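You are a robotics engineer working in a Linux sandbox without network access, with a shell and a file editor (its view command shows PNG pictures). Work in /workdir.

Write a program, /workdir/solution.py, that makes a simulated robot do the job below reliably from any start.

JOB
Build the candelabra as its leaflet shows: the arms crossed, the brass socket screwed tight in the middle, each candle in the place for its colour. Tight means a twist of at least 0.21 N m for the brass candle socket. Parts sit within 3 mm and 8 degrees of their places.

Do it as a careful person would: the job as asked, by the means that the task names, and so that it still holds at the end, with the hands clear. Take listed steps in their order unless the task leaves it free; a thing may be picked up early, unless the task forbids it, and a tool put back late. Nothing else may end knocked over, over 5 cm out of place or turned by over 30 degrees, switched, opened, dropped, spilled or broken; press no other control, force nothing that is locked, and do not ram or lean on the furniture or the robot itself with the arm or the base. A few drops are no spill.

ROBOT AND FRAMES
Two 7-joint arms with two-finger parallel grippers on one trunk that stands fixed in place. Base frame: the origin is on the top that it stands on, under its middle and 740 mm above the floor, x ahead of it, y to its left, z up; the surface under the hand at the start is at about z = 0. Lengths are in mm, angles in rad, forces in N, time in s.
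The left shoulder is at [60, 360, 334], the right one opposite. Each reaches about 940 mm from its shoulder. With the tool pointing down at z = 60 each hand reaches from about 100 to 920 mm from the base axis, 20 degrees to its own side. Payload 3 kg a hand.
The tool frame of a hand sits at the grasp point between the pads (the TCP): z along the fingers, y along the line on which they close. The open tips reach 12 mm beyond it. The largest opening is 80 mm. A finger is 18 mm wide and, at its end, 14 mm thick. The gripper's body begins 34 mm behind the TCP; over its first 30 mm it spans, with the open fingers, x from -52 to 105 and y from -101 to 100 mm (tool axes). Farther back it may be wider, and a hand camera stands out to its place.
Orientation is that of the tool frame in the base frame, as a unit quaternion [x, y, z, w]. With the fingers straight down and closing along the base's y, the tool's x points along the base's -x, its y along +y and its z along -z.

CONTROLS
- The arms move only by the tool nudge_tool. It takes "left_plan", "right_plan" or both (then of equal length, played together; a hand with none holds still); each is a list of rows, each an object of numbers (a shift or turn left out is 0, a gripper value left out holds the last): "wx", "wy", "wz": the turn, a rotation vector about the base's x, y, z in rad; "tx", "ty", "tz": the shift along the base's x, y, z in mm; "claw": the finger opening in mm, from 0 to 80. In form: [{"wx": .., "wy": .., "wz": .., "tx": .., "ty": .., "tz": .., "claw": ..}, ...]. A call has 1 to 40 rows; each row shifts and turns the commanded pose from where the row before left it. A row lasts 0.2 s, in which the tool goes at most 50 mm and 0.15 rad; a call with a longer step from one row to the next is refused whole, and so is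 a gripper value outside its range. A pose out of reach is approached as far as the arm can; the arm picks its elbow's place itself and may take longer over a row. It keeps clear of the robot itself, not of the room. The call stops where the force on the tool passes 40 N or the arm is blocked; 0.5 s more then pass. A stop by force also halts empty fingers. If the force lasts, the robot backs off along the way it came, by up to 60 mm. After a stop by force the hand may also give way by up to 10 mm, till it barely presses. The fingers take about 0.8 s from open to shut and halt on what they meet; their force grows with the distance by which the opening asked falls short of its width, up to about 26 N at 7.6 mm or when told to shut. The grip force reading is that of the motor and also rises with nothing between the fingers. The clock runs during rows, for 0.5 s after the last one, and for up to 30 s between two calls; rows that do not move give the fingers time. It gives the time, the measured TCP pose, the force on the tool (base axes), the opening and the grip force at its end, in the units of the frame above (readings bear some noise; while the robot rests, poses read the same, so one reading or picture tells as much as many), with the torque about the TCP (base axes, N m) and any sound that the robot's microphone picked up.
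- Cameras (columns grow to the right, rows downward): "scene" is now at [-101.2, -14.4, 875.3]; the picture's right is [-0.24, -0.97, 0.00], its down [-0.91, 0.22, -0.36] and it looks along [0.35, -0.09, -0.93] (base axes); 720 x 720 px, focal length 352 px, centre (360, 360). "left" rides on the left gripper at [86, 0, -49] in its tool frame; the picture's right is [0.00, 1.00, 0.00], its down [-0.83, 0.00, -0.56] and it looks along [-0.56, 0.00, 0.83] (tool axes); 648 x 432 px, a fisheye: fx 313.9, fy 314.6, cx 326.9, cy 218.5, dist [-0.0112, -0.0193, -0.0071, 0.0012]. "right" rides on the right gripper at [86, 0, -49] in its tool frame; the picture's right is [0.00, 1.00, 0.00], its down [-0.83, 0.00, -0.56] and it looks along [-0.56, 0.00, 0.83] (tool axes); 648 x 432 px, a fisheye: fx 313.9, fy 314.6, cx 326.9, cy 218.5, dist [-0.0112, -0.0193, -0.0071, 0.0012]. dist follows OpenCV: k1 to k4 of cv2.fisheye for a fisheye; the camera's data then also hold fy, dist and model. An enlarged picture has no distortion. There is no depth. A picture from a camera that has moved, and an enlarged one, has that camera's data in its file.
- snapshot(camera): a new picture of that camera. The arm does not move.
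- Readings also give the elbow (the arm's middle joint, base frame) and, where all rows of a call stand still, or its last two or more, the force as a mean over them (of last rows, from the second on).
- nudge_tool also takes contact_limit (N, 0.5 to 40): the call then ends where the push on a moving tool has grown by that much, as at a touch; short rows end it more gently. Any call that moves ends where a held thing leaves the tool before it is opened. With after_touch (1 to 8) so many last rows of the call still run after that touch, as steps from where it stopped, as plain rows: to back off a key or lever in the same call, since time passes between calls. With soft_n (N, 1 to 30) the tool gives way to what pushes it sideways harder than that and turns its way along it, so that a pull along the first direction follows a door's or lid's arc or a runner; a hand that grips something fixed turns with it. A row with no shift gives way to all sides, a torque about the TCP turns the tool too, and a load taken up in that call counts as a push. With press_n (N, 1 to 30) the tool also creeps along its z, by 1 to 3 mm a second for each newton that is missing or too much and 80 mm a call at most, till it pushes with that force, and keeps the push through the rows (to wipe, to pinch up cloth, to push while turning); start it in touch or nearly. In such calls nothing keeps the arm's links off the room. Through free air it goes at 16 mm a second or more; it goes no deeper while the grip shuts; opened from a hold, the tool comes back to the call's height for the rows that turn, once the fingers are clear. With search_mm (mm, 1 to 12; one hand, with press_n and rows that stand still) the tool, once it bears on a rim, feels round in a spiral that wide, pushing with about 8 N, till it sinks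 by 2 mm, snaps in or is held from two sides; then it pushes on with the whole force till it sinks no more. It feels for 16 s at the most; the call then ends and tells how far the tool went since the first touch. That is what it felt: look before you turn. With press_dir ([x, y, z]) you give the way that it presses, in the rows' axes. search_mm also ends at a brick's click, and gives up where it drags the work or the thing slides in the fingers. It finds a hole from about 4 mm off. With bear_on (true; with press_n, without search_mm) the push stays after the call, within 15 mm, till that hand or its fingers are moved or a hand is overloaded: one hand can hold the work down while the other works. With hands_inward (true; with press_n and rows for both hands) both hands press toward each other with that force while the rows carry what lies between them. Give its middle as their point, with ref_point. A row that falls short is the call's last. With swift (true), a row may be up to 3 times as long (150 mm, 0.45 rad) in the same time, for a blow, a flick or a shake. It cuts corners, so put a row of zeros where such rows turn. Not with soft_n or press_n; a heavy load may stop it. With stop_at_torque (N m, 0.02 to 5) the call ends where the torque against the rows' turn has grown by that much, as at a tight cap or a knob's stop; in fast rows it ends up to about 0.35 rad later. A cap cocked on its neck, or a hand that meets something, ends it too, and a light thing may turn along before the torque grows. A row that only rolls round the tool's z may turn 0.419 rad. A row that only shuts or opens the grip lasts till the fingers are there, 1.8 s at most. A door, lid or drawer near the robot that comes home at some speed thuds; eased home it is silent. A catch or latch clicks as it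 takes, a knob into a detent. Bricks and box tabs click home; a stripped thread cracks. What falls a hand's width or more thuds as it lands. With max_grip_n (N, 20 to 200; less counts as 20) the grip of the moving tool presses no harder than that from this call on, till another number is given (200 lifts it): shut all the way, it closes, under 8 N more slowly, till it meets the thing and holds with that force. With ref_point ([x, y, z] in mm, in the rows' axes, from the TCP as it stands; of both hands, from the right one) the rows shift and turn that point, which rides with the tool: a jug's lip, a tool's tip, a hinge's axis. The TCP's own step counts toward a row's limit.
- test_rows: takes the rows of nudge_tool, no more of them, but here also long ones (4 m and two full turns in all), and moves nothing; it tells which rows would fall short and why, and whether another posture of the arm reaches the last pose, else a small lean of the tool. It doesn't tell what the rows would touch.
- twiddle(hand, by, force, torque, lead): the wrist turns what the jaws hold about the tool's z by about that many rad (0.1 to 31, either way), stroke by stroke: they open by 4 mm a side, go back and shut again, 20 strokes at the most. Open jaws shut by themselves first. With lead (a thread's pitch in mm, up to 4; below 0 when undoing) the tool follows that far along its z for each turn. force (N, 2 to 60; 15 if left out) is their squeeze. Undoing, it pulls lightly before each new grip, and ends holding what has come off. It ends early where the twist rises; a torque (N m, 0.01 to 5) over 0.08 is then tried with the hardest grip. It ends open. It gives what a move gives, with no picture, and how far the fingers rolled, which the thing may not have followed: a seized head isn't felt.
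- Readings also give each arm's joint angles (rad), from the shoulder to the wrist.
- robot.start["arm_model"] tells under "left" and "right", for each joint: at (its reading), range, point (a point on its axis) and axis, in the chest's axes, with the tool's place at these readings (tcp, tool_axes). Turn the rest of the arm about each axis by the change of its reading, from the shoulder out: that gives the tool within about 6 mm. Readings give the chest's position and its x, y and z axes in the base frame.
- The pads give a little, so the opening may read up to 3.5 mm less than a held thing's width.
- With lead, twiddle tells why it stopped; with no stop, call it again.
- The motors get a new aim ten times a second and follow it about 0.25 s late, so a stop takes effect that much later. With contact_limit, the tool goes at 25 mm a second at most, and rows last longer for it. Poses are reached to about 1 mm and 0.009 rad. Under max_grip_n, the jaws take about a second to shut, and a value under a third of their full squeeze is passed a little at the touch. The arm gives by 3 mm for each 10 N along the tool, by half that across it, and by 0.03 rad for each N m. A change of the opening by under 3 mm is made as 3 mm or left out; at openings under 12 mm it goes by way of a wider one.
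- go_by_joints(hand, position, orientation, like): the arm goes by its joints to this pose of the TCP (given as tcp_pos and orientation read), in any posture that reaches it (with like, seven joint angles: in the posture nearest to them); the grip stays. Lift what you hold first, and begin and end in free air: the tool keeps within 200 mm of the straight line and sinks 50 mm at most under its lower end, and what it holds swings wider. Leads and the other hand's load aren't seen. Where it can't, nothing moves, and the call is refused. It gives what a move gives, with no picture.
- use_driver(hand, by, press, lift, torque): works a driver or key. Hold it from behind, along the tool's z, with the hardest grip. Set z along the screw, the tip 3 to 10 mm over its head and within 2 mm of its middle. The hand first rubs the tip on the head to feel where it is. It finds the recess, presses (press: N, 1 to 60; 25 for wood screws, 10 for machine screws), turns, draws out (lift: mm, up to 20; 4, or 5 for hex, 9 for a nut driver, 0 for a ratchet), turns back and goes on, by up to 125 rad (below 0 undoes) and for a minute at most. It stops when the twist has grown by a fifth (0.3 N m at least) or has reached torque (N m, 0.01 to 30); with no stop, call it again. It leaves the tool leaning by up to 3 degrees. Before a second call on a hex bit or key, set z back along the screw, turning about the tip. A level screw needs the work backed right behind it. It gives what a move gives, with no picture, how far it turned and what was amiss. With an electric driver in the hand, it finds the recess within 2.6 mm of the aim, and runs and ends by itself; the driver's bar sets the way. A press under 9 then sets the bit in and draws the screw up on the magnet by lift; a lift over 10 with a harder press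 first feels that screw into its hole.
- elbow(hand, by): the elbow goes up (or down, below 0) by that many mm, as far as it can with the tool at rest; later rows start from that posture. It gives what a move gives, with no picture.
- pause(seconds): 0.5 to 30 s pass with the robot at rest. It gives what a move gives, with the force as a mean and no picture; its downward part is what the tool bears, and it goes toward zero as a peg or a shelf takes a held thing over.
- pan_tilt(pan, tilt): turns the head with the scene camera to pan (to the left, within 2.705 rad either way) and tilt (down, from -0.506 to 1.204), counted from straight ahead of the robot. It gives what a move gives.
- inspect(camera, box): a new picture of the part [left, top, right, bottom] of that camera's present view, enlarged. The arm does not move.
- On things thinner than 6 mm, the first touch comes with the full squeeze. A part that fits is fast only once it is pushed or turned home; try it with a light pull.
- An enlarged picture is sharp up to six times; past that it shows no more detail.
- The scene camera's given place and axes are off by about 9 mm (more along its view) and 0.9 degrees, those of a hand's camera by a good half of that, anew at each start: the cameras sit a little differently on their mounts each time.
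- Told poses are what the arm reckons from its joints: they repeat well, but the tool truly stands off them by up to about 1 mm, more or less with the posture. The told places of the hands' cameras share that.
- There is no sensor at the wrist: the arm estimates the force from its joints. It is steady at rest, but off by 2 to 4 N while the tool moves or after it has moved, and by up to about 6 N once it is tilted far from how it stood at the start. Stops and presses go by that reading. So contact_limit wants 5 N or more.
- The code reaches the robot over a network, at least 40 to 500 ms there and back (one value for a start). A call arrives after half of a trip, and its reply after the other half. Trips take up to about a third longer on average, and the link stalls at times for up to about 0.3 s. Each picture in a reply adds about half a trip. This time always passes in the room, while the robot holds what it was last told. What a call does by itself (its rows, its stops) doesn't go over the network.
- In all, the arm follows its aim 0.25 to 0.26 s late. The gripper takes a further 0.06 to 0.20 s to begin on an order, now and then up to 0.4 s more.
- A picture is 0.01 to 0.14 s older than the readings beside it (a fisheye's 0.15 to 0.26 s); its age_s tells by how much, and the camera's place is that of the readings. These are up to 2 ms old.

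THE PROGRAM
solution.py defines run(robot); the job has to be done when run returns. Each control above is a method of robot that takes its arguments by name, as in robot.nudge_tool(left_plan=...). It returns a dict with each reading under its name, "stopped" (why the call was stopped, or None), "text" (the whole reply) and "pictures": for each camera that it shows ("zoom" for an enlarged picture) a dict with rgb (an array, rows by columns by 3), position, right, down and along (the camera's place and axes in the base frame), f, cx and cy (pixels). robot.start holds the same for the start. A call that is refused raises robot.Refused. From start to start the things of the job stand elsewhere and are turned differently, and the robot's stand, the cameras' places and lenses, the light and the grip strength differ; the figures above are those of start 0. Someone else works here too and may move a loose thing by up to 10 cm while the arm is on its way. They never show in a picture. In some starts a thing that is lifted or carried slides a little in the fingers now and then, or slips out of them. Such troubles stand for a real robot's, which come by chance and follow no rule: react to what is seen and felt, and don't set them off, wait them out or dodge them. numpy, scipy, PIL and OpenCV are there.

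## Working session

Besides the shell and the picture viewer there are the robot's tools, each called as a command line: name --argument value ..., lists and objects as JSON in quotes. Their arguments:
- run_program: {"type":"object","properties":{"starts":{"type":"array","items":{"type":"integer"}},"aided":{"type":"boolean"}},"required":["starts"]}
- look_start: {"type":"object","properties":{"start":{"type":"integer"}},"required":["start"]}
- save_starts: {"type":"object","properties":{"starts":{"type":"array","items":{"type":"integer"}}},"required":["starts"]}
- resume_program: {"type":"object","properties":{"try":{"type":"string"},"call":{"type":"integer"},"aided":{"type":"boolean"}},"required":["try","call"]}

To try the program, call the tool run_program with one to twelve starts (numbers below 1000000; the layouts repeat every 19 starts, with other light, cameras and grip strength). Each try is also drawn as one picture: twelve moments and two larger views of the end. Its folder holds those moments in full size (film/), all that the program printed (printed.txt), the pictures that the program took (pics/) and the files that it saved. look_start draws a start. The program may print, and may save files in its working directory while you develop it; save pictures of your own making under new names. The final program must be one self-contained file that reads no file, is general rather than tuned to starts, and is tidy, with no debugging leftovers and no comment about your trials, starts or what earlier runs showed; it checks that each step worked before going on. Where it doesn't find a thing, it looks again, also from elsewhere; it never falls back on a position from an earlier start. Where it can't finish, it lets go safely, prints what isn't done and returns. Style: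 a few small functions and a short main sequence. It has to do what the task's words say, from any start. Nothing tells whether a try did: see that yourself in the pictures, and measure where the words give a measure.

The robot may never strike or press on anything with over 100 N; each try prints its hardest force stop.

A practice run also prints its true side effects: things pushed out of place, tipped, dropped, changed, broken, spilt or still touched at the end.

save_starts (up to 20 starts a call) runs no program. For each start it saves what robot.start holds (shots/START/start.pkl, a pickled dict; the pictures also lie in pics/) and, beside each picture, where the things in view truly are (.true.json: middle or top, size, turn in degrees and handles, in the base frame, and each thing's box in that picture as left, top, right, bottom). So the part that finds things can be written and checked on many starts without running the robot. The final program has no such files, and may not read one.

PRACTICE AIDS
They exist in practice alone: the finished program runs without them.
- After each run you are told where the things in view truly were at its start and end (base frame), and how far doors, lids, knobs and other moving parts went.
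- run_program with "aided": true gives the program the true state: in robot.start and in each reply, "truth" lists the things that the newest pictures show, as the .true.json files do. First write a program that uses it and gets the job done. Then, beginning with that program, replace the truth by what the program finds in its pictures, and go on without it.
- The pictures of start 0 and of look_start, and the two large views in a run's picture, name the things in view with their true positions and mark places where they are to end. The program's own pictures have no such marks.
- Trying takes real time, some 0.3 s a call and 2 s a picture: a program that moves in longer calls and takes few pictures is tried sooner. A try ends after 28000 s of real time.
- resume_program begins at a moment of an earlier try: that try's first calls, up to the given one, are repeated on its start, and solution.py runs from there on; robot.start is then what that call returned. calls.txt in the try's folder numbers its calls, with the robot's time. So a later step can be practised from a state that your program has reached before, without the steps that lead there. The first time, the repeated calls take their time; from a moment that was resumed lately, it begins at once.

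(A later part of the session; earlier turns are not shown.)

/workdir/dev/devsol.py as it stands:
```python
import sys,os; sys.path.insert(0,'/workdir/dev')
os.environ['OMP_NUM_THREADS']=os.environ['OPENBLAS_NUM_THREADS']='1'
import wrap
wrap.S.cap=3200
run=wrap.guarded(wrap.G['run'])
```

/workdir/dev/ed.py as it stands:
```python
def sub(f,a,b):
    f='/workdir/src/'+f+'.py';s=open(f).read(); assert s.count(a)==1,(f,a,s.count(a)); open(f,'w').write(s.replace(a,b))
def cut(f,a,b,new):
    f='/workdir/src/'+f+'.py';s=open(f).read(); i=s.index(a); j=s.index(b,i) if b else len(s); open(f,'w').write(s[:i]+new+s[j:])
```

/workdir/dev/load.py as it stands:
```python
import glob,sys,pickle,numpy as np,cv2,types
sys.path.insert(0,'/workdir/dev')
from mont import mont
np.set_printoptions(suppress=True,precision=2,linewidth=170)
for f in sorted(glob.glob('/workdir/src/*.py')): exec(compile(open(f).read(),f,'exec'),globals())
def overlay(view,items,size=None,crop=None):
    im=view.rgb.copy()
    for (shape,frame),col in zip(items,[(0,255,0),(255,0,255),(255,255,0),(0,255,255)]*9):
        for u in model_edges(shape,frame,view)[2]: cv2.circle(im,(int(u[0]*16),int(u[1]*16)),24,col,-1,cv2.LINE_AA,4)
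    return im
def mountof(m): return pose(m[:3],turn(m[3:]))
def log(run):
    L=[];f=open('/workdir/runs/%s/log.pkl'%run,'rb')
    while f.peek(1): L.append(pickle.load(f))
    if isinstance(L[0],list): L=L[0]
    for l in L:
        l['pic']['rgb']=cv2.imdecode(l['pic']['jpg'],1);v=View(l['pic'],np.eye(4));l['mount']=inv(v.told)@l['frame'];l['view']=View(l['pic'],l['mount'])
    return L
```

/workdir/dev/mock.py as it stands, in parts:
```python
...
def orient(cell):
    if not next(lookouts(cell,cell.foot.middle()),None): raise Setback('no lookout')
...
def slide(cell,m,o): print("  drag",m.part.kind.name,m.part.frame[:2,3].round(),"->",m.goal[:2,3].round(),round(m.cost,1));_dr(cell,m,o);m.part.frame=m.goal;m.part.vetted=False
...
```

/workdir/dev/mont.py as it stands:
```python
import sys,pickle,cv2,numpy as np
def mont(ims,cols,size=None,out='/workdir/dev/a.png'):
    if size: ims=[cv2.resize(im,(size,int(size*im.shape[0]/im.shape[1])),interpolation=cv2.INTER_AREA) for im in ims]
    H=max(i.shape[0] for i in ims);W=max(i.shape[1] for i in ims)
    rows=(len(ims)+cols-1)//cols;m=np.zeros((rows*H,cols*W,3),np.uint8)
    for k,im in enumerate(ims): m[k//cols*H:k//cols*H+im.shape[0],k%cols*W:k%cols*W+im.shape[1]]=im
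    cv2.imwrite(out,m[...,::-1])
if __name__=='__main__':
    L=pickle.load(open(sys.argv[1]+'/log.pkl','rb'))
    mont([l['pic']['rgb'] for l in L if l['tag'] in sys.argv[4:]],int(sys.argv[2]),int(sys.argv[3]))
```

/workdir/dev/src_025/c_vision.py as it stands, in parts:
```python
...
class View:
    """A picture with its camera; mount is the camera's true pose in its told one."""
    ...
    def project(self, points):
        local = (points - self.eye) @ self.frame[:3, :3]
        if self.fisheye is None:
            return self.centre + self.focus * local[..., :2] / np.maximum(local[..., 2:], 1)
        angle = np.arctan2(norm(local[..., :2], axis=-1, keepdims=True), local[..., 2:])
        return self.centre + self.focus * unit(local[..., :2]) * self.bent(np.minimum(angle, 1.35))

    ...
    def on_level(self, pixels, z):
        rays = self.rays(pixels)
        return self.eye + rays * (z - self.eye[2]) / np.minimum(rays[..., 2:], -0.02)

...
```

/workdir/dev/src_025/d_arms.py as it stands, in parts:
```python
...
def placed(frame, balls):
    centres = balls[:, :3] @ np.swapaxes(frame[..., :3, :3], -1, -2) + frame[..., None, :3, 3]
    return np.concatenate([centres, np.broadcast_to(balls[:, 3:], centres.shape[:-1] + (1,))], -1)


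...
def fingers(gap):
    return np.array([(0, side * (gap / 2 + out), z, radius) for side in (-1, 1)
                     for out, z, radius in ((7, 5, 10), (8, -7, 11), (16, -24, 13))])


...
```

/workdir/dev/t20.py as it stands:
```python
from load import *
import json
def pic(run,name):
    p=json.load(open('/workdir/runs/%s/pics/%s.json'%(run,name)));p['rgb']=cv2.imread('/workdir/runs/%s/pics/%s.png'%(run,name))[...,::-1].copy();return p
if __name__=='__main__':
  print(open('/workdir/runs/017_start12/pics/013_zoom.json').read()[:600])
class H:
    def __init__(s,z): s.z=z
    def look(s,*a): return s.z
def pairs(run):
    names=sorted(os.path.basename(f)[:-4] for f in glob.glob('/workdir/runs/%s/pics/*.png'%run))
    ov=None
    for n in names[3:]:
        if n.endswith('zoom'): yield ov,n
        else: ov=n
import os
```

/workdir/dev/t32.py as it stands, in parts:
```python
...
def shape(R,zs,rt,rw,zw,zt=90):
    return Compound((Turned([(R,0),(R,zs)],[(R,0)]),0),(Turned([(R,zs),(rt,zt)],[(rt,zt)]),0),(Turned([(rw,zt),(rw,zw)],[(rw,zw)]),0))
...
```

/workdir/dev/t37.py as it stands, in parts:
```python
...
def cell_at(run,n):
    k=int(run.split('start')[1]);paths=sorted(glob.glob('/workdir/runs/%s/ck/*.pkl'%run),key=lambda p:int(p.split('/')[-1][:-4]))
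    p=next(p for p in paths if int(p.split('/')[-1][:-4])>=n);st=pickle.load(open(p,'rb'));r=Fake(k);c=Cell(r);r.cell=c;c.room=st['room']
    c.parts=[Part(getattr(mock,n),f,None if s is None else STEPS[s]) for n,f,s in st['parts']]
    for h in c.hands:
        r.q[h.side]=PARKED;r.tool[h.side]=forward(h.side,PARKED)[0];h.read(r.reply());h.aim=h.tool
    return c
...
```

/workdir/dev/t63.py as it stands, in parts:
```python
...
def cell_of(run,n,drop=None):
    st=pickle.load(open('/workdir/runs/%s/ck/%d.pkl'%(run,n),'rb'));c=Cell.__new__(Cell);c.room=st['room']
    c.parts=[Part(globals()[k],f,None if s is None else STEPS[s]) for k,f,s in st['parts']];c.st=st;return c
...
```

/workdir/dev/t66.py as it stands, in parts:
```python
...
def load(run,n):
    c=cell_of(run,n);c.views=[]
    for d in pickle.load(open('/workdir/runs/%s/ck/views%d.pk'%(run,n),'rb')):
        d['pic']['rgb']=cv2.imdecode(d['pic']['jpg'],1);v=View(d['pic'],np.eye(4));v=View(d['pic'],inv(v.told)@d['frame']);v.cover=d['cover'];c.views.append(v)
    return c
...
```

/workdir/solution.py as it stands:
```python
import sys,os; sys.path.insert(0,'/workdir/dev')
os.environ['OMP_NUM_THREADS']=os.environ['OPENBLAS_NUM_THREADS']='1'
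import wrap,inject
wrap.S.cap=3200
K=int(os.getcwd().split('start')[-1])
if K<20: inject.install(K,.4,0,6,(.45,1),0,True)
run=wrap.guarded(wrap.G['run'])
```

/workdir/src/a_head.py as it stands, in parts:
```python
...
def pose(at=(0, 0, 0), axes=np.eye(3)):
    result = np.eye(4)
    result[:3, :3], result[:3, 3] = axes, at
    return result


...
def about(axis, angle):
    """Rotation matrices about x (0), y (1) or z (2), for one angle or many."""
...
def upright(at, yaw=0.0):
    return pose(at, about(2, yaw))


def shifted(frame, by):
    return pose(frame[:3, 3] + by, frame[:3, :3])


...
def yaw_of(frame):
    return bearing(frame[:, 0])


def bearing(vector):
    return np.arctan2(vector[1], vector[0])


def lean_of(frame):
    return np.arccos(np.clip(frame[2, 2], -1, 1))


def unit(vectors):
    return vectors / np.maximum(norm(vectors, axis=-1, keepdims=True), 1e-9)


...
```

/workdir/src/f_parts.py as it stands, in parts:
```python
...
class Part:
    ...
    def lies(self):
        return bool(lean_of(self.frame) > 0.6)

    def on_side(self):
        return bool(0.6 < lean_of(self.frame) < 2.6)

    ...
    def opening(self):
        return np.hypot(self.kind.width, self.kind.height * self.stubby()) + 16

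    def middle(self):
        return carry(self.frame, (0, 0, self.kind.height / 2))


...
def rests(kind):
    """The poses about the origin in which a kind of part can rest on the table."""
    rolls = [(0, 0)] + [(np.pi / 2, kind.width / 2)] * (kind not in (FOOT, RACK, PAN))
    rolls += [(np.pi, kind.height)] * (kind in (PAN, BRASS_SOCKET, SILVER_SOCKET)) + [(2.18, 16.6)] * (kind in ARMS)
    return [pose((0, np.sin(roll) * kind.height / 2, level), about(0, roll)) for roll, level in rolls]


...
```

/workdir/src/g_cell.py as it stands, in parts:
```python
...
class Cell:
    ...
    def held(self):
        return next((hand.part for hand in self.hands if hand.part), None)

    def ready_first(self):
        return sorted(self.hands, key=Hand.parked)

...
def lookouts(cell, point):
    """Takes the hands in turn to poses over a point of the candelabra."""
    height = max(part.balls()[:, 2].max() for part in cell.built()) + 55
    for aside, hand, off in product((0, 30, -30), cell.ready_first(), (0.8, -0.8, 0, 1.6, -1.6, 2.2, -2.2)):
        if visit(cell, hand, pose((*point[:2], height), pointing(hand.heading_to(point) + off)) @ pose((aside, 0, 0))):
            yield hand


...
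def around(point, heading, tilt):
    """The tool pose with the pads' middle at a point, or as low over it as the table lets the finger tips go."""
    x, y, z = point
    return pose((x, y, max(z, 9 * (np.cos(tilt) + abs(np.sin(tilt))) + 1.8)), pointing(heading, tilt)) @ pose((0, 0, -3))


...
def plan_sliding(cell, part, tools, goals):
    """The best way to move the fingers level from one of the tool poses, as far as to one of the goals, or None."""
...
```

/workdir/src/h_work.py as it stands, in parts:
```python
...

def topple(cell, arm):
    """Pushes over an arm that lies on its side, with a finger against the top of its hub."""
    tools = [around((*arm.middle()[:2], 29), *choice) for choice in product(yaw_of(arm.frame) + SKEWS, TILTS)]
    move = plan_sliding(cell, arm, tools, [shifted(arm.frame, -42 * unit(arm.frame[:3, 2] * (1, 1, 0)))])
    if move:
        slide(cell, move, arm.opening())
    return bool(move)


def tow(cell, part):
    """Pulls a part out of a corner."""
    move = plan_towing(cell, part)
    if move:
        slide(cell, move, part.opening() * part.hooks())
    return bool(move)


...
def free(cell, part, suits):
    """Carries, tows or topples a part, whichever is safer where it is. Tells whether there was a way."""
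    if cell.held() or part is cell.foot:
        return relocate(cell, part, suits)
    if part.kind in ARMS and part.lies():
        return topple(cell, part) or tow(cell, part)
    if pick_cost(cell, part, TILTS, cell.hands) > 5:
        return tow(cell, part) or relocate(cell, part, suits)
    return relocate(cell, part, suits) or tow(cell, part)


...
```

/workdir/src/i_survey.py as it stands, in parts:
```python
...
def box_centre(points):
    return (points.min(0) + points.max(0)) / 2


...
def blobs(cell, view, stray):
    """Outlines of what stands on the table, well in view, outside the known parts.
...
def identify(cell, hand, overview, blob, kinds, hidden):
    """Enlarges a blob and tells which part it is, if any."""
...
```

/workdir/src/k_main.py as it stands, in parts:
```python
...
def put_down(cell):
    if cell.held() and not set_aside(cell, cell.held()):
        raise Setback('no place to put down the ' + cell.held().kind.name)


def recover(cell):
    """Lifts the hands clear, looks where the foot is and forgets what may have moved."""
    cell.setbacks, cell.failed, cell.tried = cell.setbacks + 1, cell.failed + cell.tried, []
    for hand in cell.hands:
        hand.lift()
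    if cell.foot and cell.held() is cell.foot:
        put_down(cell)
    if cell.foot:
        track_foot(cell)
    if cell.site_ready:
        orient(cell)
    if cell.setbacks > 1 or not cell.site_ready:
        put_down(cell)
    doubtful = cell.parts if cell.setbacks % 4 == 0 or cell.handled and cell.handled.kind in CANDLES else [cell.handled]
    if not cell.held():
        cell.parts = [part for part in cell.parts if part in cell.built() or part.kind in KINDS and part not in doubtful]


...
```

```bash
cd /workdir/dev; ls ../runs/027_start2/pics | grep png | tr '\n' ' ' | cut -c1-3000; grep -n "def pic" -A8 t20.py; du -sh ../runs; df -h /workdir | tail -1
```

```text
000_left.png 000_right.png 000_scene.png 008_right.png 012_right.png 013_zoom.png 014_zoom.png 015_zoom.png 016_zoom.png 017_zoom.png 018_zoom.png 019_zoom.png 020_zoom.png 021_zoom.png 030_zoom.png 035_zoom.png 039_zoom.png 044_zoom.png 048_zoom.png 053_zoom.png 062_zoom.png 067_zoom.png 071_zoom.png 076_zoom.png 080_zoom.png 085_zoom.png 088_right.png 093_zoom.png 097_right.png 098_zoom.png 099_zoom.png 100_zoom.png 101_zoom.png 102_zoom.png 103_zoom.png 105_zoom.png 109_right.png 111_zoom.png 112_zoom.png 113_zoom.png 118_right.png 119_zoom.png 128_left.png 129_zoom.png 130_zoom.png 131_zoom.png 132_zoom.png 133_zoom.png 134_zoom.png 136_zoom.png 137_zoom.png 138_zoom.png 139_zoom.png 150_zoom.png 174_zoom.png 197_zoom.png 229_zoom.png 249_zoom.png 268_zoom.png 276_zoom.png 278_zoom.png 279_zoom.png 285_zoom.png 293_zoom.png 301_zoom.png 302_zoom.png 304_zoom.png 305_zoom.png 310_zoom.png 321_zoom.png 328_zoom.png 331_zoom.png 332_zoom.png 337_zoom.png 344_zoom.png 352_zoom.png 353_zoom.png 355_zoom.png 356_zoom.png 362_zoom.png 369_zoom.png 376_zoom.png 378_zoom.png 379_zoom.png 385_zoom.png 405_zoom.png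 422_zoom.png 427_zoom.png 428_zoom.png 431_left.png 432_zoom.png 439_zoom.png 455_left.png 456_zoom.png 461_left.png 466_left.png 467_zoom.png 468_zoom.png 475_right.png 478_right.png 481_right.png 482_zoom.png 489_left.png 490_zoom.png 491_zoom.png 495_left.png 496_zoom.png 500_left.png 501_zoom.png 502_zoom.png 509_right.png 510_zoom.png 514_right.png 515_zoom.png 516_zoom.png 521_right.png 528_left.png 529_zoom.png 530_zoom.png 531_zoom.png 532_zoom.png 536_left.png 537_zoom.png 538_zoom.png 539_zoom.png 543_left.png 544_zoom.png 545_zoom.png 552_right.png 553_zoom.png 554_zoom.png 558_zoom.png 562_zoom.png 563_zoom.png 566_right.png 570_right.png 571_zoom.png 572_zoom.png 576_right.png 577_zoom.png 584_left.png 585_zoom.png 586_zoom.png 589_left.png 590_zoom.png 593_left.png 594_zoom.png 595_zoom.png 601_right.png 604_right.png 605_zoom.png 608_right.png 609_zoom.png 616_left.png 617_zoom.png 620_left.png 621_zoom.png 624_left.png 625_zoom.png 626_zoom.png 632_right.png 633_zoom.png 636_right.png 637_zoom.png 638_zoom.png 639_zoom.png 643_right.png 644_zoom.png 649_left.png 650_zoom.png 651_zoom.png 655_zoom.png 659_zoom.png 663_zoom.png 667_zoom.png 668_zoom.png 672_left.png 673_zoom.png 676_left.png 679_left.png 680_zoom.png 686_right.png 689_right.png 692_right.png 693_zoom.png 699_left.png 700_zoom.png 701_zoom.png 702_zoom.png 703_zoom.png 707_left.png 708_zoom.png 709_zoom.png 710_zoom.png 713_left.png 714_zoom.png 715_zoom.png 720_right.png 721_zoom.png 722_zoom.png 725_right.png 726_zoom.png 727_zoom.png 728_zoom.png 731_right.png 732_zoom.png 733_zoom.png 734_zoom.png 740_left.png 741_zoom.png 744_left.png 745_zoom.png 749_left.png 750_zoom.png 751_zoom.png 757_right.png 761_zoom.png 765_zoom.png 769_zoom.png 773_zoom.png 774_zoom.png 777_right.png 778_zoom.png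 779_zoom.png 780_zoom.png 781_zoom.png 782_zoom.png 783_zoom.png 784_
3:def pic(run,name):
4-    p=json.load(open('/workdir/runs/%s/pics/%s.json'%(run,name)));p['rgb']=cv2.imread('/workdir/runs/%s/pics/%s.png'%(run,name))[...,::-1].copy();return p
5-if __name__=='__main__':
6-  print(open('/workdir/runs/017_start12/pics/013_zoom.json').read()[:600])
7-class H:
8-    def __init__(s,z): s.z=z
9-    def look(s,*a): return s.z
10-def pairs(run):
11-    names=sorted(os.path.basename(f)[:-4] for f in glob.glob('/workdir/runs/%s/pics/*.png'%run))
14G	../runs
/dev/vda        252G   15G   67G  19% /
```

```bash
cd /workdir/dev; cat t20.py; cat > t72.py <<'E'
from t63 import *
import time
old=rests
def new(kind):
    rolls = [(0, 0)] + [(np.pi / 2, kind.width / 2)] * (kind not in (FOOT, RACK))
    rolls += [(np.pi, kind.height)] * (kind in (PAN, BRASS_SOCKET, SILVER_SOCKET)) + [(2.18, 16.6)] * (kind in ARMS)
    return [pose((0, np.sin(roll) * kind.height / 2, level), about(0, roll)) for roll, level in rolls]
import load,t20
run='027_start2';c=cell_of(run,505)
names=sorted(os.path.basename(f)[:-4] for f in glob.glob('/workdir/runs/%s/pics/*.png'%run))
at=np.array([569,352,23.]);ims=[]
load.rests=new
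for name in names:
    n,side=name.split('_')
    if not 455<=int(n)<=720: continue
    if side!='zoom':
        h=c.st['hands'][side=='left'];ov=View(pic(run,name),h['mount']);ov.cover=placed(ov.told@inv(h['camera']),np.vstack([fingers(45),PALM[:13]]));continue
    z=View(pic(run,name),h['mount'])
    if norm(z.project(at)-np.array(z.rgb.shape[1::-1])/2)>150 or norm(z.eye-ov.eye)>3: continue
    for hidden in(0,.7):
      for b in blobs(c,ov,hidden>0):
        if norm(ov.on_level(box_centre(b),15)-at)<40:
            t=time.time();p=identify(c,H(z),ov,b,[PAN],hidden);print(name,hidden,p and (p.middle(),lean_of(p.frame),bearing(p.frame[:,2])),'%.1f s'%(time.time()-t))
            if hidden: ims.append(cv2.resize(overlay(z,[(DISH,p.frame)] if p else []),(330,330)))
cv2.imwrite('a.png',np.hstack(ims[:5])[...,::-1])
E
OMP_NUM_THREADS=1 python t72.py
```

```text
from load import *
import json
def pic(run,name):
    p=json.load(open('/workdir/runs/%s/pics/%s.json'%(run,name)));p['rgb']=cv2.imread('/workdir/runs/%s/pics/%s.png'%(run,name))[...,::-1].copy();return p
if __name__=='__main__':
  print(open('/workdir/runs/017_start12/pics/013_zoom.json').read()[:600])
class H:
    def __init__(s,z): s.z=z
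    def look(s,*a): return s.z
def pairs(run):
    names=sorted(os.path.basename(f)[:-4] for f in glob.glob('/workdir/runs/%s/pics/*.png'%run))
    ov=None
    for n in names[3:]:
        if n.endswith('zoom'): yield ov,n
        else: ov=n
import os
456_zoom 0 (array([568.93, 352.57,  23.  ]), np.float64(1.5707963267948966), np.float64(-1.635879548403864)) 0.3 s
456_zoom 0.7 (array([568.93, 352.57,  23.  ]), np.float64(1.5707963267948966), np.float64(-1.635879548403864)) 1.0 s
490_zoom 0 (array([569.09, 351.42,  23.  ]), np.float64(1.5707963267948966), np.float64(1.5137780359673818)) 0.2 s
490_zoom 0.7 (array([569.09, 351.42,  23.  ]), np.float64(1.5707963267948966), np.float64(1.5137780359673818)) 1.0 s
531_zoom 0 None 0.0 s
531_zoom 0 None 0.0 s
531_zoom 0.7 (array([568.52, 352.26,  23.  ]), np.float64(1.5707963267948966), np.float64(-1.635964382708108)) 0.9 s
531_zoom 0.7 (array([568.53, 352.26,  23.  ]), np.float64(1.5707963267948966), np.float64(-1.6361784914240918)) 0.9 s
532_zoom 0 None 0.0 s
532_zoom 0 None 0.0 s
532_zoom 0.7 (array([568.57, 352.39,  23.  ]), np.float64(1.5707963267948966), np.float64(-1.6353966440511964)) 1.0 s
532_zoom 0.7 (array([568.58, 352.39,  23.  ]), np.float64(1.5707963267948966), np.float64(-1.635645471838089)) 0.8 s
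538_zoom 0 None 0.2 s
538_zoom 0.7 None 0.9 s
585_zoom 0 None 0.0 s
585_zoom 0 None 0.0 s
585_zoom 0.7 (array([568.42, 352.25,  23.  ]), np.float64(1.5707963267948966), np.float64(-1.6368321552713072)) 0.9 s
585_zoom 0.7 (array([568.42, 352.25,  23.  ]), np.float64(1.5707963267948966), np.float64(-1.6371779873900467)) 0.8 s
586_zoom 0 None 0.0 s
586_zoom 0 None 0.0 s
586_zoom 0.7 (array([568.39, 352.15,  23.  ]), np.float64(1.5707963267948966), np.float64(-1.6336981787843958)) 0.8 s
586_zoom 0.7 (array([568.39, 352.15,  23.  ]), np.float64(1.5707963267948966), np.float64(-1.6336441001157134)) 0.8 s
590_zoom 0 None 0.2 s
590_zoom 0.7 None 0.9 s
617_zoom 0 (array([569.37, 352.59,  23.  ]), np.float64(1.5707963267948966), np.float64(-1.6364347621577973)) 0.3 s
617_zoom 0.7 (array([569.37, 352.59,  23.  ]), np.float64(1.5707963267948966), np.float64(-1.6364347621577973)) 1.0 s
650_zoom 0 (array([569.22, 351.39,  23.  ]), np.float64(1.5707963267948966), np.float64(1.5117574085410053)) 0.2 s
650_zoom 0.7 (array([569.22, 351.39,  23.  ]), np.float64(1.5707963267948966), np.float64(1.5117574085410053)) 0.9 s
673_zoom 0 (array([569.43, 351.55,  23.  ]), np.float64(1.5707963267948966), np.float64(1.511271294826991)) 0.2 s
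673_zoom 0.7 (array([569.43, 351.55,  23.  ]), np.float64(1.5707963267948966), np.float64(1.511271294826991)) 0.9 s
702_zoom 0 None 0.0 s
702_zoom 0 None 0.0 s
702_zoom 0.7 (array([569.  , 352.25,  23.  ]), np.float64(1.5707963267948966), np.float64(-1.6351237469732607)) 0.9 s
702_zoom 0.7 (array([569.  , 352.25,  23.  ]), np.float64(1.5707963267948966), np.float64(-1.6349149341138396)) 0.8 s
703_zoom 0 None 0.0 s
703_zoom 0 None 0.0 s
703_zoom 0.7 (array([568.96, 352.32,  23.  ]), np.float64(1.5707963267948966), np.float64(-1.635712020674177)) 0.9 s
703_zoom 0.7 (array([568.96, 352.32,  23.  ]), np.float64(1.5707963267948966), np.float64(-1.6354572321369067)) 0.8 s
709_zoom 0 None 0.2 s
709_zoom 0.7 None 0.9 s
```

```bash
cd /workdir/dev; cat > t73.py <<'E'
from t63 import *
import time,load,sys
old=rests
def new(kind):
    rolls = [(0, 0)] + [(np.pi / 2, kind.width / 2)] * (kind not in (FOOT, RACK))
    rolls += [(np.pi, kind.height)] * (kind in (PAN, BRASS_SOCKET, SILVER_SOCKET)) + [(2.18, 16.6)] * (kind in ARMS)
    return [pose((0, np.sin(roll) * kind.height / 2, level), about(0, roll)) for roll, level in rolls]
for run in sys.argv[1:]:
    n0=min(int(os.path.basename(p)[:-4]) for p in glob.glob('/workdir/runs/%s/ck/*.pkl'%run) if pickle.load(open(p,'rb'))['tag']=='surveyed')
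    c=cell_of(run,n0);known=c.parts;c.parts=[p for p in known if p.kind is FOOT]
    names=sorted((os.path.basename(f)[:-4] for f in glob.glob('/workdir/runs/%s/pics/*.png'%run)),key=lambda s:int(s.split('_')[0]))
    cnt=bad=0
    for name in names[3:]:
        n,side=name.split('_')
        if not 80<=int(n)<=n0*1.2+5: continue
        if side!='zoom':
            h=c.st['hands'][side=='left'];ov=View(pic(run,name),h['mount']);ov.cover=placed(ov.told@inv(h['camera']),np.vstack([fingers(80),PALM[:13]]));B=list(blobs(c,ov,False));continue
        if 'ov' not in dir(): continue
        z=View(pic(run,name),h['mount'])
        if norm(z.eye-ov.eye)>3 or not B: continue
        d=[norm(z.project(ov.on_level(box_centre(b),15))-np.array(z.rgb.shape[1::-1])/2) for b in B]
        if min(d)>80: continue
        b=B[np.argmin(d)];res=[]
        if cv2.contourArea(b)>2500: continue
        for f in(old,new):
            load.rests=f;p=identify(c,H(z),ov,b,[PAN,SILVER_SOCKET,COLLAR],0);res.append(p and (p.kind.name,p.middle().round().tolist(),round(float(lean_of(p.frame)),1)))
        cnt+=1
        if res[0]!=res[1]: bad+=1;print(run,name,res)
    print(run,cnt,bad,flush=True)
E
export OMP_NUM_THREADS=1; (timeout 550 python t73.py 027_start15{2,3,4,5,6,7,8,9} 027_start160 > o1.txt 2>&1 &  timeout 550 python t73.py 024_start12{0,1,2,3,4,5,6,7,8} 024_start13{0,1,2} > o2.txt 2>&1; wait); cat o1.txt o2.txt
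```

```text
027_start152 15 0
027_start153 12 0
027_start154 13 0
027_start155 14 0
027_start156 16 0
027_start157 17 0
027_start158 17 0
027_start159 21 0
027_start160 17 0
024_start120 18 0
024_start121 17 0
024_start122 19 0
024_start123 17 0
024_start124 15 0
024_start125 15 0
024_start126 16 0
024_start127 12 0
024_start128 14 0
024_start130 17 0
024_start131 16 0
024_start132 14 0
```

```bash
cd /workdir/dev; python - <<'E'
from ed import *
sub('f_parts',"(kind not in (FOOT, RACK, PAN))","(kind not in (FOOT, RACK))")
cut('h_work','def topple(','def tow(','''def topple(cell, part):
    """Pushes over an arm or a pan that rests on its edge, with a finger against its top face."""
    tools = [around((*part.middle()[:2], 29), *choice) for choice in product(yaw_of(part.frame) + SKEWS, TILTS)]
    move = plan_sliding(cell, part, tools, [shifted(part.frame, -42 * unit(part.frame[:3, 2] * (1, 1, 0)))])
    if move:
        slide(cell, move, part.opening())
    return bool(move)


''')
sub('h_work',"if part.kind in ARMS and part.lies():","if part.kind in (*ARMS, PAN) and part.on_side():")
sub('k_main','''    if cell.site_ready:
        orient(cell)
    if cell.setbacks > 1 or not cell.site_ready:
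        put_down(cell)
''','''    if cell.setbacks > 1 or not cell.site_ready:
        put_down(cell)
    if cell.site_ready:
        orient(cell)
''')
sub('g_cell','''    """Takes the hands in turn to poses over a point of the candelabra."""''','''    """Takes the hands in turn to poses over a point of the candelabra; a held part is kept out of the line of sight."""''')
sub('g_cell',"product((0, 30, -30), cell.ready_first()","product((-35, 0) if cell.held() else (0, 30, -30), cell.ready_first()")
E
cat > t74.py <<'E'
import t37,mock,time,sys
from mock import *
c=t37.cell_at('027_start2',505)
for at,yaw in(((569,352),-.06),((300,-60),1),((420,-120),2.5),((250,250),4)):
    p=Part(PAN,upright((*at,0),yaw)@rests(PAN)[1]);c.parts.append(p)
    tools = [around((*p.middle()[:2], 29), *choice) for choice in product(yaw_of(p.frame) + SKEWS, TILTS)]
    m=plan_sliding(c,p,tools,[shifted(p.frame, -42 * unit(p.frame[:3, 2] * (1, 1, 0)))]);print(p.middle(),m and (m.hand.side,m.cost));c.parts.remove(p)
E
OMP_NUM_THREADS=1 python t74.py; ls ../runs/027_start157/ov | sed -n '8,22p' | tr '\n' ' '
```

```text
[569. 352.  23.] ('left', np.float64(1.9466737612571392))
[300. -60.  23.] ('left', np.float64(6.523272564989359))
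[ 420. -120.   23.] ('left', np.float64(4.7434870404503515))
[250. 250.  23.] ('right', np.float64(2.1457241116692107))
0050_8.jpg 0056_9.jpg 0060_10.jpg 0064_11.jpg 0068_12.jpg 0072_13.jpg 0076_14.jpg 0079_15.jpg 0086_16.jpg 0097_17.jpg 0100_18.jpg 0100_19.jpg 0100_20.jpg 0100_21.jpg 0100_22.jpg 
```

```bash
cd /workdir; cp dev/devsol.py solution.py; cp -r src dev/src_028; cd dev; OMP_NUM_THREADS=1 timeout 500 python mock.py 024_start122 2>&1 | tail -3
```

```text
   l0.4 l0.5 l0.5 l0.6 r2.8 l1.5 l0.6 l3.1 l3.7 r5.4 r5.2 r1.8 l2.3 l1.6 l0.5 r1.8 r0.6 r0.9 r0.9 l6.0
   sim 1159 s, calls 436, oracle 115, cpu 41 s
      hits
```

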